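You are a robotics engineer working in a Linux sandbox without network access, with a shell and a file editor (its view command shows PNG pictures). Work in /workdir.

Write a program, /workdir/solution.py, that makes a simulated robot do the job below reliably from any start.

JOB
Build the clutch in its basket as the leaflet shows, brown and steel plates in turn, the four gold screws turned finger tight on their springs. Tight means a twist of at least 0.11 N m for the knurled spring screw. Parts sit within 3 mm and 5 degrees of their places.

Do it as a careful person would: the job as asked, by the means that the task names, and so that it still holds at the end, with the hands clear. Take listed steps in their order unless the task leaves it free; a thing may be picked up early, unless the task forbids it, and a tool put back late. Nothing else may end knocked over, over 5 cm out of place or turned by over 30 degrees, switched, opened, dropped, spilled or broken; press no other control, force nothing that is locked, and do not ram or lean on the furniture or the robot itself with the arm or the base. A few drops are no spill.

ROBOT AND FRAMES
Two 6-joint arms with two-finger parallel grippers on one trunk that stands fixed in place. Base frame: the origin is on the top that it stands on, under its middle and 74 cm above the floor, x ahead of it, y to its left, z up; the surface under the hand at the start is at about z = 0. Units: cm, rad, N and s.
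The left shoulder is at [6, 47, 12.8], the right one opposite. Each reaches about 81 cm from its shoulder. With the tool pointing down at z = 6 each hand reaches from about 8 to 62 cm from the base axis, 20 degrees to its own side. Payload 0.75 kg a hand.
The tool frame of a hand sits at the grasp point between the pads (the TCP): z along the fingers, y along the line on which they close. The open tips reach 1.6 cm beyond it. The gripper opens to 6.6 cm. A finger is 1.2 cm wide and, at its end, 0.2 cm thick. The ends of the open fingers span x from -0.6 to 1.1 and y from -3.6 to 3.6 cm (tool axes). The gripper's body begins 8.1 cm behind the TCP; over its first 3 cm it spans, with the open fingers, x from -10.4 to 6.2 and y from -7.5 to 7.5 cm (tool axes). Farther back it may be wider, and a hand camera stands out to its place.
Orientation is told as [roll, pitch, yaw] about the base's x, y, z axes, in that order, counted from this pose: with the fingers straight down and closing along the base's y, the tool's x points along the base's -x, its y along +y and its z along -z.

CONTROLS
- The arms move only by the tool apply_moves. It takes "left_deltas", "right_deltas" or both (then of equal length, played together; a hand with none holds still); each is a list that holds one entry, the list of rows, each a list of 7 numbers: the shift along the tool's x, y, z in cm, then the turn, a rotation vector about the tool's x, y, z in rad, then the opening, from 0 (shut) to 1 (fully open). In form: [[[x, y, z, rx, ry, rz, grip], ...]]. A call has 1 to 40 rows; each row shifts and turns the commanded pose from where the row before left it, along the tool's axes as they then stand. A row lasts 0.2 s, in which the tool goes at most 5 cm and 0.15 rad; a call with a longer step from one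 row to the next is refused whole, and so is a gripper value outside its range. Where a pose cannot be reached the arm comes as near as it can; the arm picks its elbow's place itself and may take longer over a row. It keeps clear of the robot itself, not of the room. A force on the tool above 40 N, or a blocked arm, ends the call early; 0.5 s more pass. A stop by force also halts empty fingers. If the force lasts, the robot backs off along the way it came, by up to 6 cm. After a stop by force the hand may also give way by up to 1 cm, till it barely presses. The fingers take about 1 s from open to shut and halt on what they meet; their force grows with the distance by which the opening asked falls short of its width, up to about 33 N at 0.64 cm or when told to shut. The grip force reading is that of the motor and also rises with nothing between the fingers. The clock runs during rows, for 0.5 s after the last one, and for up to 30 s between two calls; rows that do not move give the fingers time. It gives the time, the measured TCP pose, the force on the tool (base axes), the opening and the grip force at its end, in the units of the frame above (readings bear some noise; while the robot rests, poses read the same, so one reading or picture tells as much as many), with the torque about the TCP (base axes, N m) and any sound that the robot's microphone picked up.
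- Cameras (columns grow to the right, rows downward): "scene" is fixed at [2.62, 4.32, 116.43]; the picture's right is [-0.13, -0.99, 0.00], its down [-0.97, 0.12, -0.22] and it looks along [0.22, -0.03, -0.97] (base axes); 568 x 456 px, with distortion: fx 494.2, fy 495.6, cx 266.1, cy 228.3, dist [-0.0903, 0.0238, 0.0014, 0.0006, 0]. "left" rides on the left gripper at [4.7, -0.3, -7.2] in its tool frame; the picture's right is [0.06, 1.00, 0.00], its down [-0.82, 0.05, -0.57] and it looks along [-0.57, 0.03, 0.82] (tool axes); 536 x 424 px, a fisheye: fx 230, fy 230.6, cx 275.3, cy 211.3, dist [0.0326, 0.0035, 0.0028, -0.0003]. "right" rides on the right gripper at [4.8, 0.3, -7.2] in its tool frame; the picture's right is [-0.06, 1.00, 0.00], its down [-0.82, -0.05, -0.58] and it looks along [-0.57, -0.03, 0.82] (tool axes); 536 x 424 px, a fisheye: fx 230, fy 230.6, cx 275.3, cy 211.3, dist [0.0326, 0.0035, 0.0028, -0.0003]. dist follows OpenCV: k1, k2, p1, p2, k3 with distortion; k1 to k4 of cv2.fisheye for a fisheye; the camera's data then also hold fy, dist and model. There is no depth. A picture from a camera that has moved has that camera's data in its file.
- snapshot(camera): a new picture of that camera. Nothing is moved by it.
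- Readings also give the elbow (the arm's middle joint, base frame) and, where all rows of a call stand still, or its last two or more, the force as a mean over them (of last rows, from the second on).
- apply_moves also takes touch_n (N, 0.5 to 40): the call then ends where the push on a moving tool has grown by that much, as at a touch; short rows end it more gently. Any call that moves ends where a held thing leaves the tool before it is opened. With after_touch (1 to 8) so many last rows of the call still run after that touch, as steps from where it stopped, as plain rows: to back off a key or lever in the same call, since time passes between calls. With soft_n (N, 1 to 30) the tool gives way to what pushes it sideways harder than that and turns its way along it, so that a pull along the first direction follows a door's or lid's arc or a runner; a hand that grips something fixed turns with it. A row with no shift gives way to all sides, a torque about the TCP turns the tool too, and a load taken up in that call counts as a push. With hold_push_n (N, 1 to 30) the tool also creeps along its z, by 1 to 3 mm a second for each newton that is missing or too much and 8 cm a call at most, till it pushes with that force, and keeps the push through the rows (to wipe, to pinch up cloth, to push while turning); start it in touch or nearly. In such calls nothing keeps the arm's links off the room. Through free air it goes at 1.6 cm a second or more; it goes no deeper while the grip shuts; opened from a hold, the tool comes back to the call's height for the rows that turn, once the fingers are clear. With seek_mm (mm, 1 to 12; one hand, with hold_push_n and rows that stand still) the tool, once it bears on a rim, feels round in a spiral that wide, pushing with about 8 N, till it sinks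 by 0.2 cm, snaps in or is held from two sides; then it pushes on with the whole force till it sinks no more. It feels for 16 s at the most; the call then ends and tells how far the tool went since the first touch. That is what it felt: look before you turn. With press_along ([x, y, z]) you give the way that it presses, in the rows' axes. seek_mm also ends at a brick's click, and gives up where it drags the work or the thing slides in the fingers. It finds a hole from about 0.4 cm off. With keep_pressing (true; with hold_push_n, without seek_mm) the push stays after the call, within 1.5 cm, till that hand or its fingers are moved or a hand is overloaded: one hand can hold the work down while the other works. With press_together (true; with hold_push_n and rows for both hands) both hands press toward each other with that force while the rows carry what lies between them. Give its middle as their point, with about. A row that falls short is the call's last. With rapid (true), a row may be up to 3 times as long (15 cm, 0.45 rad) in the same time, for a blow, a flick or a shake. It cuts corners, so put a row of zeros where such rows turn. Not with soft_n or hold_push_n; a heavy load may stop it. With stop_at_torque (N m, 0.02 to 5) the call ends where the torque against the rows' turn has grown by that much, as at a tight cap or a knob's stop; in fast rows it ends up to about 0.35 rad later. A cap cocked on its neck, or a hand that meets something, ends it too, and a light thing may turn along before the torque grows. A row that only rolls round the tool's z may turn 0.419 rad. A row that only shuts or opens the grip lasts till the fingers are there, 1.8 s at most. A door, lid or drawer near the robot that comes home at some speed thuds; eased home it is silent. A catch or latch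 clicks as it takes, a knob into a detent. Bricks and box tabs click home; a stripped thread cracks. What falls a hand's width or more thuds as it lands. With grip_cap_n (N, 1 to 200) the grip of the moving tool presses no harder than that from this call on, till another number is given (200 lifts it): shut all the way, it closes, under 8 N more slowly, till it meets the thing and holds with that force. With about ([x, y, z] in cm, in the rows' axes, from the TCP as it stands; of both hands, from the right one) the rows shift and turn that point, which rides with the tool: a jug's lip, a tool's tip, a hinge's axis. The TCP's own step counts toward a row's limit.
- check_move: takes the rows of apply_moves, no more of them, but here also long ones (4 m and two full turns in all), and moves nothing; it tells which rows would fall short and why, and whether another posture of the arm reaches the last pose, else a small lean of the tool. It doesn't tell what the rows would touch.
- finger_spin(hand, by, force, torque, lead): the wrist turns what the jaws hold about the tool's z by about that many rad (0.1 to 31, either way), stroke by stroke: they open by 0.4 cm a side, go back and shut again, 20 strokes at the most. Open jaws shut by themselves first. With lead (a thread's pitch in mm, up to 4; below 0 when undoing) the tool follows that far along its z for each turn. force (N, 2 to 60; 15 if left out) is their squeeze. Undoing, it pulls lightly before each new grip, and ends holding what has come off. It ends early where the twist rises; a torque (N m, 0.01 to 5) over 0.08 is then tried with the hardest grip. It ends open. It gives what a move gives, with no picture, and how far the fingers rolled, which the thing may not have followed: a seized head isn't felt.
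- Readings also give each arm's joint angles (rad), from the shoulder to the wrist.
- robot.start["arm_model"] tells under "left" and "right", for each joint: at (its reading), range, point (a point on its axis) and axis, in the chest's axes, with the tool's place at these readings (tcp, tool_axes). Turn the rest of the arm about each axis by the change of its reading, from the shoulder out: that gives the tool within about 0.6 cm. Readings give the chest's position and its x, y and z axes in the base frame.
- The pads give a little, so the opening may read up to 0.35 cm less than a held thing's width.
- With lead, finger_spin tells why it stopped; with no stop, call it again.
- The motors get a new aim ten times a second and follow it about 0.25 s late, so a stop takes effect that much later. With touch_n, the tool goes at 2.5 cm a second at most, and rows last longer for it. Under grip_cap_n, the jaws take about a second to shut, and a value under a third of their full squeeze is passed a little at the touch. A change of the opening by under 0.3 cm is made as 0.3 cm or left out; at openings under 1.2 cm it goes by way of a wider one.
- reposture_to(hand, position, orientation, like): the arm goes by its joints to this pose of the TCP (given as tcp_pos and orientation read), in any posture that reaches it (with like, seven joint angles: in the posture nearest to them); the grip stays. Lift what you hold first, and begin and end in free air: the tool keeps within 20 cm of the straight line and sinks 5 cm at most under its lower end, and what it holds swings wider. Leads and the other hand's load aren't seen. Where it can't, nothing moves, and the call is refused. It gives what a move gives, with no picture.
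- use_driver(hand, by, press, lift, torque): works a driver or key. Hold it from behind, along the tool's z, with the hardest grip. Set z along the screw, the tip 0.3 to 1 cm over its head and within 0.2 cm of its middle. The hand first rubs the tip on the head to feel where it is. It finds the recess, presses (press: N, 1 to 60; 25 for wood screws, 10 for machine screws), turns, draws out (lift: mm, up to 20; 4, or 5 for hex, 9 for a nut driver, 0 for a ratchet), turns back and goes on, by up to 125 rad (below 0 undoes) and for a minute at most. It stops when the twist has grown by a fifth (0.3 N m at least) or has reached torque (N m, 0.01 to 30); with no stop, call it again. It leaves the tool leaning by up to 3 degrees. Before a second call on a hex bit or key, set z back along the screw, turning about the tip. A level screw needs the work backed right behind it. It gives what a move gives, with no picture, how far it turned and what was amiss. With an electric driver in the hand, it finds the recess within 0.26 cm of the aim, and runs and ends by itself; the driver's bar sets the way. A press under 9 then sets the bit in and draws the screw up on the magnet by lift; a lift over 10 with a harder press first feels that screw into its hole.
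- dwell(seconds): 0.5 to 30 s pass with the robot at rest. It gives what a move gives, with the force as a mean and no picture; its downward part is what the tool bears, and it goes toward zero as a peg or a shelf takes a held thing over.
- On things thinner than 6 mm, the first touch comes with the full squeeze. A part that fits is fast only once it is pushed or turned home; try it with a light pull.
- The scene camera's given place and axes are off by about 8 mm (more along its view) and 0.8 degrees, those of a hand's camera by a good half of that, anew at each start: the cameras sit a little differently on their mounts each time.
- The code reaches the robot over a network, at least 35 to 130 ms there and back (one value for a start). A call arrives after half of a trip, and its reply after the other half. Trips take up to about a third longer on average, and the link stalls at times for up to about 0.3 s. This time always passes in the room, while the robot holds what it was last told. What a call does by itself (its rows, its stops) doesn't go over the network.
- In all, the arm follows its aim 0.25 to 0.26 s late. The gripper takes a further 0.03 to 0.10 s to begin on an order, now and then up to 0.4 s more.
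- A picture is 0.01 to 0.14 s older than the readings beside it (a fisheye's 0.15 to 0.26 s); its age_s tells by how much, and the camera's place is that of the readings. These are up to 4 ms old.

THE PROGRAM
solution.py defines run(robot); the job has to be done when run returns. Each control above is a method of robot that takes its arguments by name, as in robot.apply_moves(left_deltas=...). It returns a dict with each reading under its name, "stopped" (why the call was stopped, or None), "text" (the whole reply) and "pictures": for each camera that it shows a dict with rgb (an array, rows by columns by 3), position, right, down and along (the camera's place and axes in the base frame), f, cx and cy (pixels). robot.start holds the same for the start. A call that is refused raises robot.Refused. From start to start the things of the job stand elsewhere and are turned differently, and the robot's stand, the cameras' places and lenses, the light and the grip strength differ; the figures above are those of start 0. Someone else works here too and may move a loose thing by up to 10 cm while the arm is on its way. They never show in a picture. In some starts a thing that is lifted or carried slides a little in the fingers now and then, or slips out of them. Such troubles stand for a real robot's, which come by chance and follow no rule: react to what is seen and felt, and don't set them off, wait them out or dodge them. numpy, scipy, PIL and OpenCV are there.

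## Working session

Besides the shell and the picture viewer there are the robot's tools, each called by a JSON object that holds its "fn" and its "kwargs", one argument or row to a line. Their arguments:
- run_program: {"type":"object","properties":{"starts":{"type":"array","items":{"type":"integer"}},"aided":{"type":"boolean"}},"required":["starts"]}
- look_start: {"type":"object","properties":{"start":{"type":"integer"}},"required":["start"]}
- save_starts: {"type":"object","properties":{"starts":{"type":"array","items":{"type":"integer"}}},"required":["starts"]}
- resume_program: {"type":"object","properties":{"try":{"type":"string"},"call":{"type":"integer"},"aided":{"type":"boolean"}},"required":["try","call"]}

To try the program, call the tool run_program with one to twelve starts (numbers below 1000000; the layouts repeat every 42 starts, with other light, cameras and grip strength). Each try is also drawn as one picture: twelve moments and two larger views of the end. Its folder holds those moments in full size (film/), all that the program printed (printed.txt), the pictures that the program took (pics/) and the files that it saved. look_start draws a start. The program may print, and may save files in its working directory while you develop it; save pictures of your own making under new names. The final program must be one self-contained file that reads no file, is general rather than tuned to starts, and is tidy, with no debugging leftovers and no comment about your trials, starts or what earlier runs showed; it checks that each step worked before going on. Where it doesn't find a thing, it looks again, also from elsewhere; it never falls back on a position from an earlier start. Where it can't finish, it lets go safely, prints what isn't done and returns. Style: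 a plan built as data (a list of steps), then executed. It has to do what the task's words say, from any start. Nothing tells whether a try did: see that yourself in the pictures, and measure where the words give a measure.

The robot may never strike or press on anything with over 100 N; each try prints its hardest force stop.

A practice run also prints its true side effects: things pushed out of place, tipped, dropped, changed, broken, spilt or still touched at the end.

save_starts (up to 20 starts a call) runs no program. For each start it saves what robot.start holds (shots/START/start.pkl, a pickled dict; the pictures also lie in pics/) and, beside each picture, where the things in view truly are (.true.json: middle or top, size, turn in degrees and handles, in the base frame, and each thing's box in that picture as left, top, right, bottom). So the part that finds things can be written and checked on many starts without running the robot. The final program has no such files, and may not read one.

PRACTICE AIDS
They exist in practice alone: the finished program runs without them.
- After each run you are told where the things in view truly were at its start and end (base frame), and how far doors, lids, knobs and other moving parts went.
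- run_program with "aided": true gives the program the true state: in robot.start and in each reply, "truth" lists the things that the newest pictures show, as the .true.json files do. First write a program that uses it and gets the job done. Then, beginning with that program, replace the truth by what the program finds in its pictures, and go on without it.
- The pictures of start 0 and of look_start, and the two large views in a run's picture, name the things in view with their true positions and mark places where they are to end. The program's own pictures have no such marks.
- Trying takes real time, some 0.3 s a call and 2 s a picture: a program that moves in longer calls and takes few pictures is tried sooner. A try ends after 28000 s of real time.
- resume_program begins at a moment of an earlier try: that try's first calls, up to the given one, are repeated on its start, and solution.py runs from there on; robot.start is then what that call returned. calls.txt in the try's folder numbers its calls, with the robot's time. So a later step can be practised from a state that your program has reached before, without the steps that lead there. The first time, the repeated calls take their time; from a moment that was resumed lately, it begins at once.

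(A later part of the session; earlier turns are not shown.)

```bash
cd /workdir; cat src/60_planning.py
```

```text
# ---------------------------------------------------------------- choosing grips and routes

APPROACH, LET_GO, HOVER, OVER_ALL = 3.5, 0.7, 0.5, 11.2
STROKE, LAST_STROKE, THREAD, AROUND_HEAD, BEARING_TWIST = 5.2, 1.6, 0.1, 3.0, 0.035


@dataclass(eq=False)
class LookOver:
    """Calibrate the arms and find what is on the table."""
    name: str


@dataclass(eq=False)
class Insert:
    """Put a part in.

    seat is its origin's place in the clutch, entry the height at which it meets its guide, releases the heights to let go at.
    play is how well it must be lined up, slant how far the hand may lean; slack and cant say how high and aslant it may be let go.
    """
    name: str
    part: Part
    seat: tuple
    entry: float
    releases: tuple
    play: float
    slant: float = 0.95
    slack: float = 0.3
    cant: float = 0.12

    def at(self, z):
        return shift(*self.seat[:2], z)

    @property
    def over(self):
        return OVER_ALL - self.part.lowest(np.eye(4))


@dataclass(eq=False)
class Tighten:
    """Turn the screw on a post down to a height, until it takes more than a twist."""
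    name: str
    post: tuple
    tight: float
    twist: float

    def at(self, z):
        return shift(*self.post, z)


@dataclass
class Take:
    arm: Arm
    grip: Grip
    pose: np.ndarray
    opening: float


def cheapest(options, surcharge, most=np.inf):
    """Of (cost, choice) pairs, the best once surcharge(choice), a costly (cost, result), is added."""
    best = (np.inf, None)
    for count, (cost, choice) in enumerate(sorted(options, key=lambda option: option[0])):
        if cost + 0.25 >= best[0] or count >= most:
            break
        more, result = surcharge(choice)
        if cost + more < best[0]:
            best = (cost + more, result)
    return best


def slope(tool):
    return np.pi - lean(tool)


def backed(tool, by):
    return tool @ shift(0, 0, -by)


class Planner(Lookout):
    """Each method gives the cost of the best way and that way; the cost is infinite where there is none."""

    def crowding(self, arm, tool, opening, on_table=False, wanted=0.6):
        """What it costs that the hand comes near to things; on_table lets the fingers touch the table."""
        angles = arm.solve(tool)
        if angles is None:
            return np.inf
        balls = (fingers(opening) + HAND_BODY).moved(tool) + Balls.at(arm.linkage.forearm(angles), 5.5).moved(arm.foot)
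        gaps = self.world.gaps(balls, floor=-wanted * on_table * (balls.radii == 0)).min(1)
        return np.inf if gaps.min() < wanted / 15 else 3 * np.sum(ramp(gaps, wanted, 0) ** 2)

    def awkwardness(self, arm, tool, steepest=1.0):
        return arm.strain(tool) + 2 * slope(tool) ** 2 + self.noise() if slope(tool) < steepest else np.inf

    def releasing(self, arm, step, grip_pose, width):
        """The height at which to let the part go."""
        return cheapest([(0.7 * k, z) for k, z in enumerate(step.releases)],
                        lambda z: (self.crowding(arm, self.world.clutch.pose @ step.at(z) @ grip_pose, width + LET_GO), z))

    def placing(self, arm, step, grip_pose, width):
        """The turn of the part in its seat."""
        def tool(turn, z):
            return self.world.clutch.pose @ step.at(z) @ turn @ grip_pose

        def surcharge(turn):
            way_down = arm.strain(tool(turn, step.over)) / 3 + self.crowding(arm, tool(turn, step.entry + 1.5), width)
            return way_down + (way_down < np.inf and self.releasing(arm, step, turn @ grip_pose, width)[0]), turn

        return cheapest([(self.awkwardness(arm, tool(turn, step.entry), step.slant), turn) for turn in step.part.symmetries], surcharge)

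    def taking(self, thing, onward, most=np.inf):
        """How to pick a thing up; onward(arm, grip) is the cost of what is to follow, which is asked at most so often."""
        onward = cache(onward)

        def surcharge(take):
            tool = thing.pose @ take.pose

            def nearness(opening):
                costs = (self.crowding(take.arm, backed(tool, back), opening, take.grip.on_table) / (1 + back) for back in (0, 1.2, APPROACH))
                return sum(costs), replace(take, opening=opening)

            if take.grip.on_table and carry(tool, TIP)[2] > 0.25 or onward.cache_info().misses >= most:
                return np.inf, None
            cost, best = cheapest([(cost, take.grip.width + gap) for cost, gap in ((0, 1.6), (0.8, 1.0), (3, 0.6))], nearness)
            return (cost + onward(take.arm, take.grip) if best else cost), best

        arms = [arm for arm in self.arms if arm.range_to(thing.core) < 80]
        takes = [Take(arm, grip, turn @ grip.pose, 0) for arm in arms for grip in thing.shape.grips for turn in thing.shape.symmetries]
        with self.world.without(thing):
            return cheapest([(take.grip.cost + self.awkwardness(take.arm, thing.pose @ take.pose), take) for take in takes], surcharge)

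    def final_grips(self, arm, step):
        """The best grips with which an arm can put the part in."""
        grips = sorted((grip for grip in step.part.grips if grip.upper), key=lambda grip: grip.cost)
        costs = ((grip.cost + self.placing(arm, step, grip.pose, grip.width)[0], grip) for grip in grips)
        return sorted(islice((entry for entry in costs if entry[0] < np.inf), 5), key=lambda entry: entry[0])[:2]

    def meeting(self, giver, grip_pose, width, final_grips):
        """Where the giver is to hold out the part, and how the other arm takes it."""
        taker, holding = self.other(giver), (fingers(width + 1) + HAND_BODY).moved(grip_pose)
        takes = []
        for (cost, grip), turn in product(final_grips, np.arange(8) * np.pi / 4):
            pose = yawed(turn + np.arctan2(-grip_pose[0, 1], grip_pose[1, 1])) @ grip.pose
            hand = fingers(grip.width + 1.8) + HAND_BODY
            gap = min(np.min(holding.distance(hand.moved(backed(pose, back)).centres) - hand.radii) for back in (0, 2))
            if gap > 0.3:
                takes.append((cost + 2 * ramp(gap, 1.0, 0.3), Take(taker, grip, pose, grip.width + 1.8)))

        def room(arm, tool, opening):
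            return self.crowding(arm, tool, opening, wanted=6) + self.crowding(arm, backed(tool, 6), opening, wanted=6)

        def surcharge(pose):
            cost, take = cheapest([(cost + taker.strain(pose @ take.pose), take) for cost, take in takes],
                                  lambda take: (room(taker, pose @ take.pose, take.opening), take), 3)
            return cost + room(giver, pose @ grip_pose, width) if take else cost, (pose, take)

        toward = np.sign(taker.shoulder[1]) * np.pi / 2
        turns = [rot((toward + turn) * Z) @ rot((np.pi / 2 - rise) * Y) @ rot(roll * Z)
                 for turn in both_ways(0.4, 0.8) for rise in (0, 0.5, 1.0) for roll in np.arange(8) * np.pi / 4] if takes else []
        poses = [frame(turn, place) for turn in turns for place in lattice((20, 30, 40), (-10, 0, 10), (17, 24)).reshape(-1, 3)]
        least = min((cost for cost, _ in takes), default=0)
        cost, way = cheapest([(giver.strain(pose @ grip_pose) + 0.06 * pose[2, 3] + (apart(pose, self.world.clutch.pose) < 8) + least + self.noise(), pose)
                              for pose in poses], surcharge, 150)
        return cost - least, way

    def direct(self, step, thing):
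        return self.taking(thing, lambda arm, grip: self.placing(arm, step, grip.pose, grip.width)[0] if grip.upper else np.inf)

    def hand_to_hand(self, step, thing):
        if not isinstance(thing.shape, SmallPart):
            return np.inf, None
        onward = cache(lambda arm: min((cost for cost, _ in self.final_grips(self.other(arm), step)), default=np.inf))
        return self.taking(thing, lambda arm, grip: np.inf if grip.upper else onward(arm))

    def layings(self, arm, part, grip_pose, width):
        """Free places on the table for a held part, the handiest for both arms first."""
        spots = lattice(np.arange(9, 54, 3), np.arange(-42, 43, 3), [0.8]).reshape(-1, 3)
        free = self.world.gaps(Balls.at(spots, part.solids[0].radius + 2))[1:].min(0)
        options = []
        for rank, stance in enumerate(part.stances):
            posture = min((frame(rot(stance * Y)) @ turn for turn in part.symmetries), key=lambda posture: slope(posture @ grip_pose))
            posture = frame(at=-carry(posture, part.core) * [1, 1, 0] - part.lowest(posture) * Z) @ posture
            if slope(posture @ grip_pose) < 0.95:
                options += [(0.15 * max(each.range_to(spot) for each in self.arms) + 3 * rank + ramp(room, 2, 0) + self.noise(), spot, posture)
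                            for spot, room in zip(spots, free) if room > 0]
        used = []
        for _, spot, posture in sorted(options, key=lambda option: option[0])[:150]:
            if all(np.linalg.norm(spot - earlier) > 5 for earlier in used):
                poses = [shift(*spot[:2], 0) @ yawed(turn) @ posture for turn in np.arange(12) * np.pi / 6]
                cost, pose = cheapest([(self.awkwardness(arm, pose @ grip_pose), pose) for pose in poses], lambda pose: (
                    sum(self.crowding(arm, backed(shift(0, 0, 0.2) @ pose @ grip_pose, back), width + 1.4, True, 1.5) for back in (0, APPROACH)), pose))
                if cost < 8:
                    used.append(spot)
                    yield pose

    def laying(self, arm, step, grip_pose, width):
        """A place on the table from which the part can go on to its seat."""
        for pose in islice(self.layings(arm, step.part, grip_pose, width), 5):
            thing = Thing(step.part, pose)
            if self.direct(step, thing)[0] < 16 or self.hand_to_hand(step, thing)[0] < 16:
                return pose
        return None

    def by_the_table(self, step, thing):
        return self.taking(thing, lambda arm, grip: np.inf if self.laying(arm, step, grip.pose, grip.width) is None else 0.0, 6)

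    def route(self, step, thing):
        """The cost, the kind of route and how to pick the thing up."""
        best = (np.inf, None, None)
        for kind, toll in ((self.direct, 0), (self.hand_to_hand, 8), (self.by_the_table, 14)):
            if toll + 2 < best[0]:
                cost, take = kind(step, thing)
                best = min(best, (cost + toll, kind, take), key=lambda way: way[0])
        return best
```

```bash
cd /workdir; cat src/22_parts.py src/25_clutch.py
```

```text
# ---------------------------------------------------------------- the parts (z is up as they are built in)

POSTS = 1.905 * np.array([[1, 1], [-1, 1], [-1, -1], [1, -1]])


@dataclass(eq=False)
class Grip:
    """A way to hold a part: the tool's pose in the part's frame."""
    pose: np.ndarray
    width: float
    cost: float
    upper: bool = True
    on_table: bool = False


def both_ways(*slants):
    return (0.0, *slants, *np.negative(slants))


class Part(Shape):
    """A loose part. Its first solid has its main colour; stances are the leans at which it stays put."""
    stances = (0.0,)
    squeeze, coloured = 200, 1.0

    def __init__(self):
        super().__init__()
        self.symmetries = [yawed(2 * np.pi * k / (self.folds or 24)) for k in range(self.folds or 24)]
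        self.hull = Balls.at(np.vstack([arc(solid.radius, z, 8 + 2 * int(solid.radius)).points
                                        for solid in self.solids for z in (solid.low, solid.high)]))
        main = self.solids[0]
        self.face = arc(max(main.radius - 0.58, (main.radius + main.bore) / 2), main.high, 37).points
        self.grips = list(self.list_grips())

    def clear_support(self, held):
        """The support of a fit in the fingers above which no other pose need be tried."""
        return 0.6

    def is_steady(self, pose):
        return min(abs(lean(pose) - stance) for stance in self.stances) < 0.15

    def lowest(self, pose):
        """The height of its lowest point."""
        return pose[2, 3] + min(z * pose[2, 2] - solid.radius * np.sin(lean(pose)) for solid in self.solids for z in (solid.low, solid.high))


class Plate(Part):
    """Its circles are those on its face: the radius, and how much an edge and its colour count there."""
    grain, margin, border, unlike, guesses, edge_share, least_score = 0.3, 0.7, 1.5, 0.2, 4, 0.33, 0.5
    leads, reaches = arc(4.5, 0, 4).points, (8, 5, 3, 2, 1.5)
    axes = np.array([Z] + [rot(turn * Z) @ rot(tilt * X) @ Z for tilt, count in ((0.11, 6), (0.22, 12), (0.36, 14))
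                           for turn in np.arange(count) * 2 * np.pi / count])

    def footprint(self, points):
        return self.solids[0].distance(points + self.core)


class Ring(Plate):
    """It is pinched across its band, at one of its holds: angle, inner and outer radius, cost."""
    INNER, OUTER = 4.33, 5.5
    circles = (3.7, 0, -0.5), (INNER, 0.5, 0), (4.92, -1, 1), (OUTER, 0.5, 0), (6.1, 0, -0.5)

    def list_grips(self):
        for angle, inner, outer, cost in self.holds:
            for side in (-np.pi / 2, np.pi / 2):
                def pinch(slant, tips):
                    return yawed(angle) @ frame(hand_axes(side, slant), ((inner + outer) / 2, 0, tips)) @ frame(at=-TIP)

                for slant in (*both_ways(0.15, 0.3), 0.45, 0.6):
                    yield Grip(pinch(slant, -0.15), outer - inner, cost + 2 * abs(slant))
                for slant in both_ways(0.1):
                    yield Grip(pinch(slant, 0.5 * abs(slant)), outer - inner, cost + 4 + 20 * abs(slant), on_table=True)


class BrownPlate(Ring):
    name, folds, core, colours, coloured = "brown plate", 8, 0.15 * Z, (brown, grey), 0.65
    solids = Tube(Ring.OUTER, 0, 0.3, Ring.INNER), Lugs(6.3, 0.04, 0.26, 5.5, folds=8, half=0.59)
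    holds = (0, Ring.INNER, 6.3, 0), (np.pi / 8, Ring.INNER, Ring.OUTER, 1)
    band = arc(5.52, 0.3, 5, 0.25).around(8, np.pi / 8) + arc(Ring.INNER, 0.3, 48).reversed()
    tabs = (line((6.3, -0.59, 0.26), (6.3, 0.59, 0.26), 4) + line((6.3, 0.59, 0.26), (5.5, 0.59, 0.26), 3, 0.25).mirrored()).around(8)

    def edges(self, eye):
        return [(self.band, None), (self.tabs, None)]


class SteelPlate(Ring):
    name, folds, core, colours = "steel plate", 6, 0.1 * Z, (grey, grey)
    solids = Tube(Ring.OUTER, 0, 0.2, Ring.INNER), Lugs(4.4, 0, 0.2, 3.95, folds=6, phase=np.pi / 6, half=0.5)
    holds = (*((angle, Ring.INNER, Ring.OUTER, abs(angle)) for angle in both_ways(np.pi / 12)), (np.pi / 6, 3.95, Ring.OUTER, 1))
    band = arc(Ring.OUTER, 0.2, 56) + arc(Ring.INNER, 0.2, 6, 0.36).around(6).reversed()
    teeth = (line((3.95, 0.5, 0.2), (3.95, -0.5, 0.2), 4) + line((4.33, 0.5, 0.2), (3.95, 0.5, 0.2), 2, 0.35).mirrored()).around(6, np.pi / 6)

    def edges(self, eye):
        return [(self.band, None), (self.teeth, None)]


class PressurePlate(Plate):
    name, folds, core, colours = "pressure plate", 4, 0.6 * Z, (grey, grey)
    solids = disc, boss = Tube(5.5, 0, 0.8), Tube(1.29, 0.8, 2.6)
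    circles = (4.0, -0.5, 0.5), (4.92, -0.5, 0.5), (5.5, 1, 0), (6.3, 0, -1)
    holes = arc(0.61, 0.8, 14, centre=POSTS[0]).around(4) + arc(0.67, 2.6, 14)

    def edges(self, eye):
        return [(self.disc.edges(eye, 48), None), (self.boss.edges(eye, 20), None), (self.holes, darker_inside)]

    def list_grips(self):
        for azimuth in np.arange(6) * np.pi / 12:
            for slant in (*both_ways(0.12, 0.3), 0.45, 0.6, 0.75):
                yield Grip(frame(hand_axes(azimuth, slant), 1.8 * Z) @ frame(at=-PAD), 2 * self.boss.radius, 1.5 * abs(slant - 0.1))


class SmallPart(Part):
    """It is round and has two holds, an upper and a lower one: the solid and the height of the pads."""
    grain, margin, border, unlike, guesses, edge_share, least_score = 0.17, 0.35, 1.5, 0.45, 36, 0.5, 0.3
    folds, leads, reaches = 0, np.zeros((1, 3)), (2.5, 2, 1.5)
    axes = np.array([rot(turn * Z) @ rot(tilt * X) @ Z for tilt in np.linspace(0, np.pi, 11)
                     for turn in np.linspace(0, 2 * np.pi, max(1, round(18 * np.sin(tilt))), endpoint=False)])

    def footprint(self, points):
        return np.linalg.norm(points, axis=-1) - 0.85

    def list_grips(self):
        for (solid, height), way in zip(self.holds, (1, -1)):
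            wider = [other for other in self.solids if other.radius > solid.radius]
            for slant in both_ways(0.12, 0.3, 0.45, 0.6, 0.75, 0.9, 1.1, 1.33, 1.57):
                for z in np.arange(height, solid.high + 0.2 if way > 0 else solid.low - 0.2, 0.05 * way):
                    pose = frame(hand_axes(0, slant + np.pi * (way < 0)), z * Z) @ frame(at=-PAD)
                    if all(other.distance(fingers(2 * solid.radius).moved(pose).centres).min() > 0.2 for other in wider):
                        yield Grip(pose, 2 * solid.radius, abs(slant - 0.1) + 3 * abs(z - height), way > 0)
                        break


class Lifter(SmallPart):
    name, core, colours, stances = "lifter", 1.9 * Z, (grey, grey, grey), (0.0, 1.88)
    solids = pin, flange, stem = Tube(0.58, 1.65, 3.22), Tube(1.11, 1.43, 1.65), Tube(0.37, 0, 1.43)
    holds = (pin, 2.75), (stem, 0.7)

    def edges(self, eye):
        tip = arc(0.457, 3.42, 16)
        return [(self.stem.edges(eye, 12) + self.flange.thin_edges(eye, 32) + self.pin.edges(eye, 20) + tip, None)]


class Spring(SmallPart):
    name, core, colours, stances, squeeze = "spring", 1.2 * Z, (green,), (0.0, np.pi / 2), 15
    solids = coil, = Tube(0.85, 0.06, 2.34, 0.62),
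    holds = (coil, 1.75), (coil, 0.45)
    axes = SmallPart.axes[SmallPart.axes[:, 2] > -0.01]

    def __init__(self):
        super().__init__()
        self.symmetries += [turn @ frame(DOWN, 2 * self.core) for turn in self.symmetries]

    def edges(self, eye):
        (top, top_bore), (bottom, bottom_bore) = wire_ring(eye, 0.727, 0.126, 2.22, 1), wire_ring(eye, 0.727, 0.126, 0.18, -1)
        return [(top + bottom + flanks(eye, 0.854, 0.15, 2.25, 8), green_ends), (top_bore + bottom_bore, None)]


class Screw(SmallPart):
    name, core, colours, stances = "screw", 0.6 * Z, (gold, gold, grey), (np.pi, 1.69, 0.0)
    solids = head, flange, shank = Tube(0.81, 0.15, 1.35), Tube(0.95, 0, 0.15), Tube(0.29, -1.1, 0)
    holds, leads = ((head, 0.75), (shank, -0.6)), np.array([[0, 0, shank.low]])

    def clear_support(self, held):
        return 0.45 if held[2, 2] > 0.7 else 0.7

    def edges(self, eye):
        knurl = replace(self.head, radius=0.78)
        head = knurl.rim(eye, knurl.high, 28) + flanks(eye, knurl.radius, knurl.low, knurl.high, 7)
        flange = (arc(0.945, 0, 32), gold_ends) if eye[2] > 0 else (self.flange.thin_edges(eye, 32), None)
        return [(head + self.shank.edges(eye, 16), None), flange]


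BROWN, STEEL, PRESSURE_PLATE, LIFTER, SPRING, SCREW = BrownPlate(), SteelPlate(), PressurePlate(), Lifter(), Spring(), Screw()
PARTS = PRESSURE_PLATE, BROWN, STEEL, SPRING, SCREW, LIFTER
# ---------------------------------------------------------------- the clutch and what stands round it

TABLE = (0, -64), (74, 64)
POST_TOP, POST_RADIUS = 9.05, 0.56
BASE_HALF, BASE_TOP, BASKET_TOP, HUB_TOP, HUB_FLANGE, SHAFT_TOP = 8.48, 1.2, 6.8, 6.3, 4.7, 5.67


class Clutch(Shape):
    """The empty basket and hub on their blue base; the origin is on the table under the middle."""
    CELL, HALF = 0.05, 9.0
    solids = (
        Block((0, 0, BASE_TOP / 2), (BASE_HALF, BASE_HALF, BASE_TOP / 2)), Lugs(10.95, 0, 1.75, 9.9, folds=4, phase=np.pi / 4),
        Tube(7.1, 0, 2.6), Tube(6.07, 0, 4.2), Tube(5.38, 0, HUB_FLANGE), Tube(1.3, 0, 5.27), Tube(0.88, 0, SHAFT_TOP),
        Lugs(6.07, 0, BASKET_TOP, 5.6, folds=8, phase=np.pi / 8, half=1.55),
        Tube(3.73, 0, HUB_TOP, 3.34), Lugs(4.06, 0, HUB_TOP, 3.4, folds=6, half=1.34),
        *(Tube(POST_RADIUS, 0, POST_TOP, centre=post) for post in POSTS))
    base = line((BASE_HALF, -BASE_HALF, BASE_TOP), (BASE_HALF, BASE_HALF, BASE_TOP), 24, 0.03).around(4)
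    holes = arc(0.285, POST_TOP, 12, centre=POSTS[0]).around(4)
    details = joined([
        arc(0.604, 1.36, 10, centre=(7.38, 7.38)).around(4),
        arc(0.55, 8.96, 14, centre=POSTS[0]).around(4),
        line((6.011, 0.985, BASKET_TOP), (5.624, 2.329, BASKET_TOP), 4).mirrored().around(8),
        arc(3.34, HUB_TOP, 40),
        arc(3.73, HUB_TOP, 3, 0.12).around(6, np.pi / 6),
        line((4.058, 0, HUB_TOP), (3.846, 1.334, HUB_TOP), 3, 0.2).mirrored().around(6),
        arc(5.38, HUB_FLANGE, 40),
        arc(0.883, SHAFT_TOP, 14),
        line((1.39, 0, 5.27), (0.695, 1.204, 5.27), 3, 0.2).around(6)])
    bare_metal = (arc(3.55, HUB_TOP, 40) + arc(5.85, BASKET_TOP, 3, 0.14).around(8, np.pi / 8) + arc(4.8, HUB_FLANGE, 40)).points

    def __init__(self):
        super().__init__()
        ticks = np.arange(-self.HALF, self.HALF + self.CELL / 2, self.CELL)
        tops = [solid.high * (solid.distance(lattice(ticks, ticks, [solid.high - 0.1])[:, :, 0]) < 0) for solid in self.solids]
        self.relief = ndimage.grey_erosion(np.max(tops, 0), size=3)

    def inside(self, points):
        cells = np.clip(np.rint((points[..., :2] + self.HALF) / self.CELL).astype(int), 0, len(self.relief) - 1)
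        return points[..., 2] < self.relief[cells[..., 0], cells[..., 1]] - 0.02

    def edges(self, eye):
        sides = joined([flanks(eye, POST_RADIUS, 6.0, 8.6, 5, centre) for centre in POSTS])
        return [(self.base, blue_inside), (self.holes, darker_inside), (self.details + sides, None)]


class Rest(Shape):
    """Two wooden rails on a board, on which a plate is laid out."""
    rails = [Block((x, 0, 0.65), (0.39, 6.42, 0.65)) for x in (-2.72, 2.72)]
    solids = (*rails, Block((0, 0, 0.15), (3.3, 6.42, 0.15)), Tube(0.6, 0, 0.85))
    colours, border, turns, reaches, most = (light_wood,), 1.0, np.arange(36) * np.pi / 36, (4, 3, 2), 5

    def footprint(self, points):
        return np.minimum(*(rail.distance(points + rail.centre[2] * Z) for rail in self.rails))

    def edges(self, eye):
        return [(joined([rail.top(0.6) for rail in self.rails]), None)]


class Rack(Shape):
    """A wooden bar with five holes."""
    solids = bar, foot = Block((0, 0, 1.1), (1.425, 10.59, 1.1)), Block((0, 0, 0.4), (1.425, 12.43, 0.4))
    holes = joined([arc(0.35, 2.2, 6, centre=(0, 4.534 * k)) for k in range(-2, 3)])
    colours, border, turns, reaches, most = (light_wood,), 1.2, Rest.turns, (6, 3, 2), 1

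    def footprint(self, points):
        return self.bar.distance(points + Z)

    def edges(self, eye):
        return [(self.bar.top(0.6), None), (self.holes, darker_inside)]


class Leaflet(Shape):
    """It leans back on its stand; the origin is in the middle of its lower edge."""
    HALF, BACK, TOP = 21.0, 14.7, 26.3
    solids = (Block((9.65, 0, TOP / 2), (9.65, HALF, TOP / 2)),)
    outline = line((0, HALF, 0.35), (0, -HALF, 0.35), 40, 0.02) + line((0, -HALF, 0.2), (BACK, -HALF, TOP), 24, 0.03).mirrored()
    colours, border, turns, reaches, most = (grey,), 2.5, np.arange(-1.2, 1.21, 0.06), (25, 15, 8, 4, 3), 1

    def footprint(self, points):
        return np.where(points[..., 0] < 2.5, self.distance(points + 0.3 * Z), np.inf)

    def distance(self, points):
        return np.maximum(super().distance(points), points @ unit(np.array([-self.TOP, 0, self.BACK])))

    def edges(self, eye):
        return [(self.outline, grey_inside)]


CLUTCH, REST, RACK, LEAFLET = Clutch(), Rest(), Rack(), Leaflet()
MAST, ARM_FOOT = Shape(Tube(4.5, 0, 120)), Shape(Tube(10.2, 0, 2.5), Tube(7.5, 0, 16))
OFF_LIMITS = Shape(Block((130, 0, 0), (50, 200, 200)), *(Block((0, y, 0), (200, 50, 200)) for y in (-123, 123)))
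```

```bash
cd /workdir; cat src/70_skills.py
```

```text
# ---------------------------------------------------------------- handling the parts

class Handler(Planner):
    """Takes parts up, passes them on and lays them down."""

    def spot(self, arm, thing, pivot, doubt, swings=(0,)):
        """Bring a thing's pose up to date from the hand that is about to take it; it may have swung about the pivot's y."""
        view, part, others = arm.look(), thing.shape, self.world.besides(thing)
        results = []
        for swing, reaches in product(swings, ((12, 8, 5, 3, 2, 1.5), (4, 3, 2, 1.5))):
            fit = refit(view, Thing(part, swung(pivot, swing) @ thing.pose), others, pivot, doubt, reaches)
            results.append((likeness([view], part, fit, others) - 0.08 * abs(swing), fit.pose))
        score, pose = max(results, key=lambda result: result[0])
        if score < 0.4:
            raise Trouble(f"the {part.name} is not where it was")
        thing.pose = pose

    def grasp(self, thing, take):
        arm, part = take.arm, thing.shape
        goal = shift(0, 0, 0.15 * take.grip.on_table) @ thing.pose @ take.pose
        arm.move(backed(goal, 0.8), 0.15, 2, 1.2)
        arm.move(goal, 0.1, 4, 0.6, height=1)
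        if take.grip.on_table:
            arm.press(3)
        arm.shut(part.squeeze)
        if abs(arm.opening + 0.12 - take.grip.width) > 0.2:
            arm.set_opening(take.opening)
            raise Trouble(f"the fingers missed the {part.name}")
        held = inverse(arm.tool) @ thing.pose
        arm.load, arm.attempts = thing, 0
        arm.held = arm.grasped = shift(0, -carry(held @ take.pose, PAD)[1], 0) @ held

    def check_hold(self, arm, view):
        """Measure how the part sits in the fingers, where it may have slid or swung."""
        part = arm.load.shape
        if arm.opening < 0.15:
            raise Trouble(f"the {part.name} slipped out of the fingers")
        fit = fit_held(view, part, arm.grasped, 1, 1)
        if fit.support < part.clear_support(arm.grasped):
            fit = max(fit, fit_held(view, part, arm.grasped, 4, 8), key=lambda other: other.support - 0.06 * (other is not fit))
        if fit.support < 0.4:
            raise Trouble(f"the {part.name} is not to be seen in the fingers")
        arm.held = inverse(arm.tool) @ fit.pose
        if np.abs(carry(arm.held, part.hull.centres) - carry(arm.grasped, part.hull.centres)).max() > 0.18:
            arm.grasped = arm.held

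    def pick(self, thing, take):
        arm = take.arm
        self.use(arm)
        arm.set_opening(take.opening)
        self.travel(arm, backed(thing.pose @ take.pose, APPROACH))
        self.spot(arm, thing, frame(at=thing.core), [0.4, 0.4, 0.12, 0.02, 0.02, 0.05])
        self.grasp(thing, take)
        self.world.loose.remove(thing)
        self.rise(arm, next((by for by in range(4, 12) if self.world.gaps(Balls.at(thing.rims + by * Z)).min() > 1.5), 4))
        self.check_hold(arm, arm.look())

    def take_from(self, giver, take):
        """Close in on the giver's load and grasp it, unless it has swung so far that the hands must meet anew."""
        thing, taker, pad = giver.load, take.arm, giver.tool @ frame(at=PAD)
        for back, doubt, swings in ((3, 0.3, 0.13 * np.arange(-6, 7)), (1, 0.2, (0,))):
            taker.move(backed(thing.pose @ take.pose, back), 0.2, 2)
            self.spot(taker, thing, pad, [doubt] * 3 + [0.02, 0.05, 0.02], swings)
            swing = difference(giver.tool, thing.pose @ inverse(giver.held))[4]
            if abs(swing) > 0.25:
                giver.held = giver.grasped = swung(frame(at=PAD), swing) @ giver.held
                raise Trouble(f"the {thing.shape.name} has swung in the fingers")
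        self.grasp(thing, take)

    def hand_over(self, giver, pose, take):
        thing, taker = giver.load, take.arm
        self.use(giver)
        self.travel(giver, pose @ inverse(giver.held))
        self.check_hold(giver, giver.look())
        thing.pose = giver.tool @ giver.held
        taker.set_opening(take.opening)
        self.travel(taker, backed(thing.pose @ take.pose, 6))
        try:
            self.take_from(giver, take)
        except Trouble:
            taker.move(backed(taker.tool, 6), 1, 1, 1.5)
            raise
        giver.let_go(1.6)
        giver.move(backed(giver.tool, 6), 1, 1, 1.5)
        self.use(taker)
        self.check_hold(taker, taker.look())

    def put_down(self, arm, pose):
        thing = arm.load
        self.use(arm)
        self.travel(arm, backed(pose @ inverse(arm.held), APPROACH))
        self.check_hold(arm, arm.look())
        for height in (0.9, 0.1):
            arm.move(shift(0, 0, height) @ pose @ inverse(arm.held), 0.1, 3, 0.8, height=1)
        thing.pose = pose
        arm.let_go(1.4)
        self.world.loose.append(thing)
        arm.move(backed(arm.tool, APPROACH), 1, 1, 1.2)

    def riders(self, thing):
        """The small parts that would be knocked if a plate were lifted."""
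        sweep = lattice([0], [0], np.arange(0.5, 4, 0.2)).reshape(-1, 1, 3)
        return [other for other in self.world.loose if isinstance(thing.shape, Plate) and isinstance(other.shape, SmallPart)
                and thing.distance(other.rims - sweep).min() < 0.12]


class Fitter(Handler):
    """Puts the parts into the clutch."""

    def __init__(self, robot, parts):
        super().__init__(robot, parts)
        self.unchecked = None

    def sight_clutch(self, view, *more, least=0.5):
        """The clutch's pose as this camera has it."""
        outline = outline_of(CLUTCH, [*self.world.built, *more])
        fits = [fit_edges([view], outline, self.world.clutch.pose, [0.3] * 3 + [0.01] * 3, reaches) for reaches in ((6, 4, 2, 1.5), (3, 2, 1.5))]
        fit = max(fits, key=lambda fit: fit.support)
        if fit.support < least:
            raise Trouble("the clutch does not show clearly")
        return fit.pose

    def sight_load(self, arm):
        view = arm.look()
        self.check_hold(arm, view)
        return self.sight_clutch(view, Thing(arm.load.shape, arm.tool @ arm.held))

    def lower(self, arm, step):
        """Line the held part up over its guide and lower it; tells whether it has gone in."""
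        def go(z, within, tries):
            return arm.move(clutch @ step.at(z) @ inverse(arm.held), within, tries, 0.5, carry(arm.held, step.part.leads), 0.4)

        def height():
            return (inverse(clutch) @ arm.tool @ arm.held)[2, 3]

        def is_down(z, slack):
            off = difference(clutch @ step.at(z), arm.tool @ arm.held)
            return np.hypot(*off[:2]) < 0.4 and off[2] < slack and np.hypot(*off[3:5]) < step.cant

        for _ in range(7):
            clutch = self.sight_load(arm)
            if is_down(step.releases[0], step.slack / 2):
                return True
            if go(step.entry + HOVER, step.play, 0):
                break
            go(step.entry + HOVER, 0.8 * step.play, 6)
        release = self.releasing(arm, step, inverse(arm.held), arm.opening)[1]
        if release is None:
            raise Trouble(f"the {step.part.name} sits badly in the fingers")
        if not go(max(release, step.entry - 0.45), 0.14, 2) and release < step.entry - 0.45 or step.part is SCREW:
            arm.press(6, seek_mm=3)
        if height() > step.entry - 0.2 > release + 0.2:
            return False
        if height() > release + 0.2 and step.part is not SCREW:
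            go(release, 0.08, 2)
        clutch = self.sight_load(arm)
        return is_down(release, step.slack)

    def settled(self, view, step, least):
        """Where the part has come to rest on its way to the seat, in the clutch's frame; None if it does not show there."""
        clutch = self.sight_clutch(view, Thing(step.part, self.world.clutch.pose @ step.at(step.seat[2])), least=0)
        others = [Thing(CLUTCH, clutch)] + [Thing(thing.shape, clutch @ inverse(self.world.clutch.pose) @ thing.pose) for thing in self.world.built]
        fits = [refit(view, thing, others, frame(at=thing.core), [0.08, 0.08, 0.3, 0.04, 0.04, 0.03], (5, 3, 2, 1.5))
                for thing in (Thing(step.part, clutch @ step.at(z)) for z in np.arange(step.seat[2], step.entry + 0.4, 0.4))]
        best = max(fits, key=lambda fit: fit.support + 0.08 * (fit is fits[0]))
        return inverse(clutch) @ best.pose if best.support > least and face_colour([view], step.part, best.pose, others) > 0.5 else None

    def insert(self, arm, step, turn):
        arm.held, arm.grasped = arm.held @ inverse(turn), arm.grasped @ inverse(turn)
        self.use(arm)
        self.travel(arm, self.world.clutch.pose @ step.at(step.over) @ inverse(arm.held))
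        for _ in range(3):
            if self.lower(arm, step):
                break
            arm.relax()
            self.rise(arm, step.entry + 1.2 - (arm.tool @ arm.held)[2, 3])
        else:
            raise Trouble(f"the {step.part.name} does not go in")
        self.unchecked = arm.load
        arm.let_go(LET_GO)
        self.rise(arm, 5)

    def confirm(self, step):
        """See that the part which was let go has come to rest in its seat."""
        thing, world = self.unchecked, self.world
        thing.pose = world.clutch.pose @ step.at(step.seat[2])
        arm = min(self.arms, key=lambda arm: apart(arm.tool, thing.pose))

        def is_home(rest):
            return rest is not None and rest[2, 3] < step.seat[2] + 0.3 and np.sin(lean(rest)) < 0.09

        arm.set_opening(FULL_OPENING)
        rests = [self.settled(arm.look(), step, 0.74) if apart(arm.tool, thing.pose) < 12 else None]
        if not is_home(rests[0]):
            rests = [self.settled(view, step, 0.58) for view in self.close_views(thing, arm, 3)]
        self.unchecked = None
        if sum(map(is_home, rests)) > len(rests) / 2:
            return world.built.append(thing)
        seen = [rest for rest in rests if rest is not None]
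        if not seen or isinstance(step.part, Plate):
            self.lost.append(thing)
            raise Trouble(f"the {step.part.name} is not in its place")
        thing.pose = world.clutch.pose @ seen[-1]
        world.loose.append(thing)
        raise Trouble(f"the {step.part.name} has not gone home")


class Tightener(Fitter):
    """Turns the screws, stroke by stroke."""

    @staticmethod
    def has_head(arm):
        return abs(arm.opening + 0.15 - 2 * SCREW.head.radius) < 0.12

    def take_head(self, arm, pose):
        """Shut the fingers on the middle of the screw's head, clear of its flange."""
        for attempt in range(4):
            arm.move(shift(0, 0, 0.08 * attempt) @ pose, 0.13, 5, 0.7, height=0.7)
            arm.set_opening(0, grip_cap_n=SCREW.squeeze)
            if self.has_head(arm) and abs(pose[:3, 0] @ (carry(arm.tool, TIP) - carry(pose, TIP))) < 0.22:
                return
            arm.set_opening(AROUND_HEAD)
        raise Trouble("the fingers miss the screw's head")

    def stroke(self, arm, pose, by, **options):
        """Take the head, turn it, let go and turn back; gives the angle made, whether it met resistance, and the twist."""
        self.take_head(arm, pose)
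        place, began = carry(pose, TIP), arm.angles[5]
        try:
            torque = arm.wind(by, place, **options)
            made, resisted = abs(arm.angles[5] - began), arm.resisted
            if not self.has_head(arm):
                raise Trouble("the screw's head slid out of the fingers")
        finally:
            arm.set_opening(AROUND_HEAD)
        friction = arm.wind(-made, place)
        return made, resisted, torque - friction

    def tighten(self, step):
        """Run a screw down its thread till it bears, then turn on with the hardest grip, the fingers slipping at the end."""
        clutch = self.world.clutch.pose
        screw = min((thing for thing in self.world.built if thing.shape is SCREW), key=lambda thing: apart(thing.pose, clutch @ step.at(0)))

        def over_head(azimuth, tips):
            axes = turn_onto(Z, clutch[:3, 2]) @ hand_axes(azimuth)
            return frame(axes, carry(clutch @ step.at(screw.pose[2, 3]), tips * Z)) @ frame(at=-TIP)

        arm = min(self.arms, key=lambda arm: arm.strain(over_head(arm.bearing(screw.core), 2.6)) + self.noise())
        middle = arm.solve(over_head(arm.bearing(screw.core), 2.6))
        if middle is None:
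            raise Trouble("no hand reaches the screw")
        azimuth = arm.bearing(screw.core) + arm.linkage.roll_sense * middle[5] + STROKE / 2
        self.use(arm)
        arm.set_opening(AROUND_HEAD)
        self.travel(arm, over_head(azimuth, 2.6))
        clutch = self.sight_clutch(arm.look())
        arm.move(over_head(azimuth, 1.9), 0.15, 4, 0.7)

        halts = 0
        for _ in range(14):
            made, resisted, _ = self.stroke(arm, over_head(azimuth, 0.55), STROKE, stop_at_torque=BEARING_TWIST)
            screw.pose[2, 3] = max(step.tight, screw.pose[2, 3] - THREAD * made / (2 * np.pi))
            halts = halts + 1 if resisted else 0
            if halts > (0 if screw.pose[2, 3] < step.tight + 0.7 * THREAD else 2):
                break
        twists = []
        while len(twists) < 5 or (np.mean(sorted(twists)[-3:]) < 1.3 * step.twist and len(twists) < 10):
            twists.append(self.stroke(arm, over_head(azimuth, 0.55), LAST_STROKE)[2])
        self.rise(arm, 4)
        if not halts and np.mean(sorted(twists)[-3:]) < step.twist:
            raise Trouble("the screw does not get tight")
        screw.pose[2, 3] = step.tight
```

```bash
cd /workdir; cat src/80_building.py src/90_plan.py src/50_world.py src/21_hand.py
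```

```text
# ---------------------------------------------------------------- working through the steps

class Builder(Tightener):
    MOST_SETBACKS = 12

    def __init__(self, robot, parts):
        super().__init__(robot, parts)
        self.failures = Counter()
        self.mishaps = Trouble, ValueError, robot.Refused

    def fetch(self, step):
        """Pick up a part for the step, or else a part that is in its way."""
        world = self.world
        if not any(thing.shape is step.part for thing in world.loose) and not self.find_again(step.part, world.clutch.pose[:3, 3]):
            raise Trouble(f"no {step.part.name} is to be seen")
        things = [thing for thing in world.loose if thing.shape is step.part]
        on_top = [thing for thing in things if thing.core[2] > 3]
        thing = min(on_top or things, key=lambda thing: apart(thing.pose, world.clutch.pose) + 30 * len(self.riders(thing)) + 15 * self.failures[thing])
        self.examine(thing)
        for rider in self.riders(thing):
            self.examine(rider)
            if rider in self.riders(thing) and self.failures[rider] < 2:
                take = self.taking(rider, lambda arm, grip: 0.0 if any(True for _ in self.layings(arm, rider.shape, grip.pose, grip.width)) else np.inf)[1]
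                if take:
                    self.failures[rider] += 1
                    return self.pick(rider, take)
        self.failures[thing] += 1
        take = self.route(step, thing)[2]
        if take is None:
            raise Trouble(f"the {step.part.name} cannot be gripped where it lies")
        self.pick(thing, take)

    def pass_on(self, arm, step):
        """Bring the part in a hand one stage nearer to its seat."""
        part, grip_pose = arm.load.shape, inverse(arm.held)
        if part is step.part:
            cost, turn = self.placing(arm, step, grip_pose, arm.opening)
            if cost < 10 + 4 * self.failures[arm.load] and arm.attempts < 2:
                arm.attempts += 1
                return self.insert(arm, step, turn)
            if isinstance(part, SmallPart) and grip_pose[2, 2] > -0.5:
                way = self.meeting(arm, grip_pose, arm.opening, self.final_grips(self.other(arm), step))[1]
                if way:
                    return self.hand_over(arm, *way)
            pose = self.laying(arm, step, grip_pose, arm.opening)
            if pose is not None:
                return self.put_down(arm, pose)
        self.put_aside(arm)

    def put_aside(self, arm):
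        pose = next(self.layings(arm, arm.load.shape, inverse(arm.held), arm.opening), None)
        if pose is None:
            raise Trouble(f"there is no place for the {arm.load.shape.name}")
        self.put_down(arm, pose)

    def advance(self, step):
        """Do the next thing that the step needs; tells whether it is done."""
        laden = [arm for arm in self.arms if arm.load]
        if isinstance(step, LookOver):
            self.look_over()
        elif isinstance(step, Tighten):
            self.tighten(step)
        elif self.unchecked:
            self.confirm(step)
        elif laden:
            self.pass_on(laden[0], step)
            return False
        else:
            self.fetch(step)
            return False
        return True

    def recover(self, step):
        """Get the hands into free air, and find again what they have lost; it may have dropped into its seat."""
        for arm in self.arms:
            arm.relax()
            if arm.load and arm.opening < 0.15:
                thing = arm.load
                thing.pose = arm.tool @ arm.held
                if thing.shape is step.part and apart(thing.pose, self.world.clutch.pose @ step.at(0)) < 5:
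                    self.unchecked = thing
                else:
                    self.lost.append(thing)
                arm.let_go(2)
            if self.room_at(arm, [arm.angles])[0] < 1.5:
                with suppress(Trouble):
                    self.rise(arm, 4)
        while self.lost:
            thing = self.lost[-1]
            if not self.find_again(thing.shape, thing.core) and isinstance(thing.shape, Plate):
                self.unchecked = thing
            self.lost.pop()

    def carry_out(self, step):
        self.setbacks, troubled = 0, False
        for _ in range(60):
            try:
                if troubled:
                    troubled = False
                    self.recover(step)
                if self.advance(step):
                    return
            except self.mishaps as trouble:
                self.setbacks, troubled = self.setbacks + 1, True
                print(f"{step.name}: {trouble}")
                if self.setbacks > self.MOST_SETBACKS:
                    break
        raise Trouble(f"gave up on {step.name}")

    def clear_hands(self):
        for arm in self.arms:
            for action in (self.put_aside if arm.load and arm.opening > 0.15 else None, self.park):
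                try:
                    if action:
                        action(arm)
                except self.mishaps as trouble:
                    print(f"clearing the {arm.side} hand: {trouble}")
# ---------------------------------------------------------------- the plan

RING_RELEASES = (6.5, 6.9, 7.2)
PLAN = [
    LookOver("looking the table over"),
    Insert("first brown plate", BROWN, (0, 0, 4.7), BASKET_TOP, RING_RELEASES, 0.1),
    Insert("first steel plate", STEEL, (0, 0, 5.0), BASKET_TOP, RING_RELEASES, 0.1),
    Insert("second brown plate", BROWN, (0, 0, 5.2), BASKET_TOP, RING_RELEASES, 0.1),
    Insert("second steel plate", STEEL, (0, 0, 5.5), BASKET_TOP, RING_RELEASES, 0.1),
    Insert("third brown plate", BROWN, (0, 0, 5.7), BASKET_TOP, RING_RELEASES, 0.1),
    Insert("lifter", LIFTER, (0, 0, 4.6), SHAFT_TOP, (4.9, 5.2), 0.06),
    Insert("pressure plate", PRESSURE_PLATE, (0, 0, 6.0), POST_TOP, (6.3, 7.0, 7.6), 0.07),
    *(Insert(f"spring {k}", SPRING, (*post, 6.85), POST_TOP, (7.3, 7.8), 0.07, slack=0.55, cant=0.22) for k, post in enumerate(POSTS, 1)),
    *(step for k, post in enumerate(POSTS, 1) for step in (
        Insert(f"screw {k}", SCREW, (*post, 9.88), POST_TOP + 1.1, (9.88,), 0.06, slant=0.5, slack=0.18),
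        Tighten(f"tightening screw {k}", post, 9.28, 0.11)))]


def run(robot):
    builder = Builder(robot, [step.part for step in PLAN if isinstance(step, Insert)])
    to_do = list(PLAN)
    try:
        while to_do:
            builder.carry_out(to_do[0])
            to_do.pop(0)
    except Trouble as trouble:
        print(f"Stopped: {trouble}. Not done: {', '.join(step.name for step in to_do)}.")
    finally:
        builder.clear_hands()
# ---------------------------------------------------------------- what is on the table, and ways between it

class World:
    def __init__(self, arms, parts):
        self.clutch, self.parts, self.mirages = None, parts, {part: [] for part in parts}
        self.fixtures = [Thing(MAST, np.eye(4))] + [Thing(ARM_FOOT, shift(*arm.shoulder[:2], 0)) for arm in arms]
        self.forbidden, self.built, self.loose = [], [], []

    @property
    def standing(self):
        return ([self.clutch] if self.clutch else []) + self.fixtures + self.built

    @property
    def things(self):
        return self.standing + self.loose

    def missing(self, part):
        return self.parts.count(part) - sum(thing.shape is part for thing in self.built + self.loose)

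    def besides(self, thing):
        return [other for other in self.things if other is not thing]

    @contextmanager
    def without(self, thing):
        loose, self.loose = self.loose, [other for other in self.loose if other is not thing]
        try:
            yield
        finally:
            self.loose = loose

    def keep_out(self, height, behind):
        """Until the table has been looked over, count it as covered to a height, and as high as the leaflet from some x on."""
        covered = Shape(Block((0, 0, 0), (100, 100, height)), Block((behind + 50, 0, 0), (50, 100, LEAFLET.TOP)))
        self.forbidden = [Thing(OFF_LIMITS, np.eye(4)), Thing(covered, np.eye(4))]

    def gaps(self, balls, extra=(), floor=0.0):
        """The balls' distances from the floor (first row) and from each thing that is near."""
        rows = [balls.centres[:, 2] - balls.radii - floor]
        for thing in (*self.things, *self.forbidden, *extra):
            near = np.linalg.norm(balls.centres - thing.pose[:3, 3], axis=1) - balls.radii < thing.shape.size + 6
            if near.any():
                rows.append(np.full(len(near), 6.0))
                rows[-1][near] = thing.distance(balls.centres[near]) - balls.radii[near]
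        return np.array(rows)


class Rig:
    """Both arms, moving through the room without touching anything."""
    CRUISE, CLUTTER = 13.0, 2.5

    def __init__(self, robot, parts):
        self.robot = robot
        self.arms = [Arm(robot, side) for side in ("right", "left")]
        self.world = World(self.arms, parts)
        self.dice = np.random.default_rng(0)

    def other(self, arm):
        return self.arms[arm is self.arms[0]]

    def other_body(self, arm):
        other = self.other(arm)
        return Thing(Shape(other.hull(other.angles)), np.eye(4))

    def room_at(self, arm, postures):
        hulls = [arm.hull(angles) for angles in postures]
        balls = Balls(np.vstack([hull.centres for hull in hulls]), np.concatenate([hull.radii for hull in hulls]))
        return self.world.gaps(balls, extra=[self.other_body(arm)], floor=self.CLUTTER).min(0).reshape(len(hulls), -1).min(1)

    @staticmethod
    def raised(arm, pose, by):
        """A pose higher up, drawn in toward the shoulder as far as the arm needs it."""
        inward = -rot(arm.bearing(pose[:3, 3]) * Z) @ X
        poses = (frame(at=by * Z + back * inward) @ pose for back in np.arange(0, 16, 0.5))
        return next((pose for pose in poses if arm.solve(pose) is not None), None)

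    def ways(self, arm, goal):
        """Ways to a posture, the plainest first."""
        def above(angles):
            pose = self.raised(arm, arm.tool_at(angles), max(2.0, self.CRUISE - np.min(arm.hull(angles).centres[:, 2])))
            return [] if pose is None else [arm.solve(pose)]

        def drawn_in(angles, height):
            bearing = arm.bearing(arm.tool_at(angles)[:3, 3])
            home = arm.solve(frame(hand_axes(bearing), arm.shoulder * [1, 1, 0] + rot(bearing * Z) @ [27, 0, height]))
            return [] if home is None else [np.r_[home[:5], angles[5]]]

        leave, arrive = above(arm.angles), above(goal)
        yield from ([goal], leave + [goal], arrive + [goal], leave + arrive + [goal])
        for height in (24, 16, 30):
            for first, last in (([], []), (leave, []), ([], arrive), (leave, arrive)):
                yield first + drawn_in(arm.angles, height) + drawn_in(goal, height) + last + [goal]
        for count in range(240):
            via = arm.angles + (goal - arm.angles) * self.dice.random(6) + 0.25 * self.dice.normal(size=6)
            if arm.strain(arm.tool_at(via)) < 6:
                yield leave * (count % 4 > 1) + [via] + arrive * (count % 2) + [goal]

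    def travel(self, arm, pose):
        goal = arm.solve(pose)
        if goal is None:
            raise Trouble(f"the {arm.side} arm cannot reach a pose")
        best, best_lack = None, 1.5
        for count, way in enumerate(self.ways(arm, goal)):
            stops = [arm.angles, *way]
            postures = np.vstack([np.linspace(a, b, 2 + int(np.linalg.norm((b - a) * LEVERS) / 2)) for a, b in zip(stops, stops[1:])])
            gone = np.r_[0, np.cumsum(np.linalg.norm(np.diff(postures, axis=0) * LEVERS, axis=1))]
            room = self.room_at(arm, postures)
            wanted = np.minimum(2.8, np.minimum(room[0] + 0.15 * gone, room[-1] + 0.15 * (gone[-1] - gone)) - 0.2)
            lack = np.max(wanted - room)
            if lack < best_lack and room.min() > min(0.3, room[0] - 0.1, room[-1] - 0.1):
                best, best_lack = way, lack
            if best_lack <= 0.01 * count:
                break
        if best is None:
            raise Trouble(f"the {arm.side} arm finds no free way")
        arm.follow(best, 3.0 if arm.load else 4.0)

    def park(self, arm):
        outward = np.sign(arm.shoulder[1]) * 0.1
        pose = frame(hand_axes(outward), arm.shoulder * [1, 1, 0] + rot(outward * Z) @ [20, 0, 24])
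        if arm.miss(pose) > 4:
            self.travel(arm, pose)

    def rise(self, arm, by):
        """Lift the hand straight up, as far as that goes, and on inward."""
        start = arm.tool
        straight = [height for height in np.arange(by, 0.4, -0.5) if arm.solve(shift(0, 0, height) @ start) is not None]
        if straight:
            arm.move(shift(0, 0, straight[0]) @ start, 0.2, 1, 1.2)
        slanting = self.raised(arm, start, by)
        if (not straight or straight[0] < by - 0.1) and slanting is not None:
            arm.move(slanting, 0.2, 1, 1.2)
# ---------------------------------------------------------------- the hand

FULL_OPENING = 6.6
TIP = np.array([0.32, 0.0, 1.61])
TIP_NEAR, TIP_FAR = np.array([0.81, 0, 1.615]), np.array([-0.167, 0, 1.6])
FINGER_FAR, FINGER_NEAR = np.array([-2.39, 0.614, -4.47]), np.array([1.345, 1.349, -1.07])
TIP_BACK = TIP_NEAR + 0.182 * Y
PAD = TIP - 0.35 * Z
DOWN = np.diag([-1.0, 1.0, -1.0])
FINGER_SECTIONS = np.array([  # z, least x, most x, inner y, outer y
    (-8.1, -2.8, 2.8, 0.0, 2.4), (-6.0, -2.8, 2.8, 0.7, 2.4), (-4.5, -2.5, 2.5, 0.6, 2.3),
    (-1.07, -1.15, 1.4, 0.27, 1.35), (1.61, -0.17, 0.81, 0.0, 0.2)])
HAND_BODY = (Balls.at(lattice((-1.3, 1.3), np.linspace(-6.4, 6.4, 6), (-9.2, -10.9)), 1.7)
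             + Balls.at(lattice((-9.2, -6.6, -4.0), (-1.4, 1.4), (-11.3, -13.4)), 1.9)
             + Balls.at([(5.0, 0, -8.2), (4.6, 0, -10.5)], 2.0) + Balls.at([(0, 0, -14), (0, 0, -17), (0, 0, -20)], 4.5))


def finger_points(heights, across):
    sections = np.transpose([np.interp(heights, FINGER_SECTIONS[:, 0], column) for column in FINGER_SECTIONS.T])
    return np.vstack([lattice(np.linspace(far, near, across), (inner, outer), [z]).reshape(-1, 3) for z, far, near, inner, outer in sections])


FINE_FINGER = finger_points((1.61, 1.25, 0.85, 0.4, -0.1, -0.6, -1.07, -1.8, -2.6, -3.5, -4.5, -5.5, -6.5, -7.5), 4)
ROUGH_FINGER = finger_points((1.61, 0.3, -1.07, -2.8, -4.5, -6.5), 2)


def fingers(opening, points=FINE_FINGER):
    one = points + opening / 2 * Y
    return Balls.at(np.vstack([one, one * [1, -1, 1]]))


def hand_axes(azimuth, slant=0.0):
    """The camera looks toward azimuth; with slant the fingers point that way too."""
    return rot(azimuth * Z) @ rot(-slant * Y) @ DOWN


def finger_edges(opening):
    edges = line(TIP_FAR, TIP_NEAR, 5, 0.2) + line(FINGER_FAR, TIP_FAR, 24, 0.06) + line(TIP_BACK, FINGER_NEAR, 12, 0.1)
    return edges.reversed().moved(shift(0, opening / 2, 0)).mirrored()


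def mask_hand(view, tool, opening):
    """Mark the field of the lens, and the part of it that is clear of the fingers."""
    root = TIP_FAR + 1.5 * (FINGER_FAR - TIP_FAR)
    knuckle = TIP_BACK + 1.8 * (FINGER_NEAR - TIP_BACK)
    corners = np.array([root, TIP_FAR, TIP_NEAR, TIP_BACK, knuckle, knuckle + [1.5, 0.5, 0], knuckle + [1.5, 40, 0], root + 40 * Y, root])
    border = np.vstack([np.linspace(a, b, 24) for a, b in zip(corners, corners[1:])]) + opening / 2 * Y
    clear = np.zeros(view.rgb.shape[:2], np.uint8)
    cv2.circle(clear, tuple(int(c) for c in view.middle), int(1.16 * view.focal[0]), 1, -1)
    clear[int(view.project(carry(tool, FINGER_FAR))[1]):] = 0
    view.tool, view.opening, view.field = tool, opening, clear.astype(np.float32)
    for side in (1, -1):
        cv2.fillPoly(clear, [np.rint(view.project(carry(tool, border * [1, side, 1]))).astype(np.int32)], 0)
    view.clear = cv2.erode(clear, cv2.getStructuringElement(cv2.MORPH_ELLIPSE, (7, 7)), borderValue=0).astype(np.float32)


def camera_mount(picture, reading, opening):
    """The camera's pose in the tool frame, from where the fingers lie in its picture."""
    axes = squared_up(np.array([picture["right"], picture["down"], picture["along"]], float).T)
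    view = View(picture, inverse(reading) @ frame(axes, picture["position"]))
    edges = finger_edges(opening)
    out = edge_normals(view, edges)[2]
    shade = np.log(view.rgb.mean(2) + 10)
    best, best_score = None, -np.inf
    steps = np.arange(-1.69, 1.7, 0.13)
    for z in steps:
        shifts = lattice(steps, steps, [z]).reshape(-1, 3)
        pixels = view.project(edges.points + shifts[:, None])
        score = np.clip(view.sample(shade, pixels + 2 * out) - view.sample(shade, pixels - 2 * out), -0.3, 0.5).mean(1)
        if score.max() > best_score:
            best, best_score = shifts[score.argmax()], score.max()
    fit = fit_edges([view], lambda *_: [(edges, darker_inside)], shift(*best), [0.5] * 3 + [0.006] * 3, (4, 2, 1.5, 1.5), np.eye(4))
    return inverse(fit.pose) @ view.pose
```

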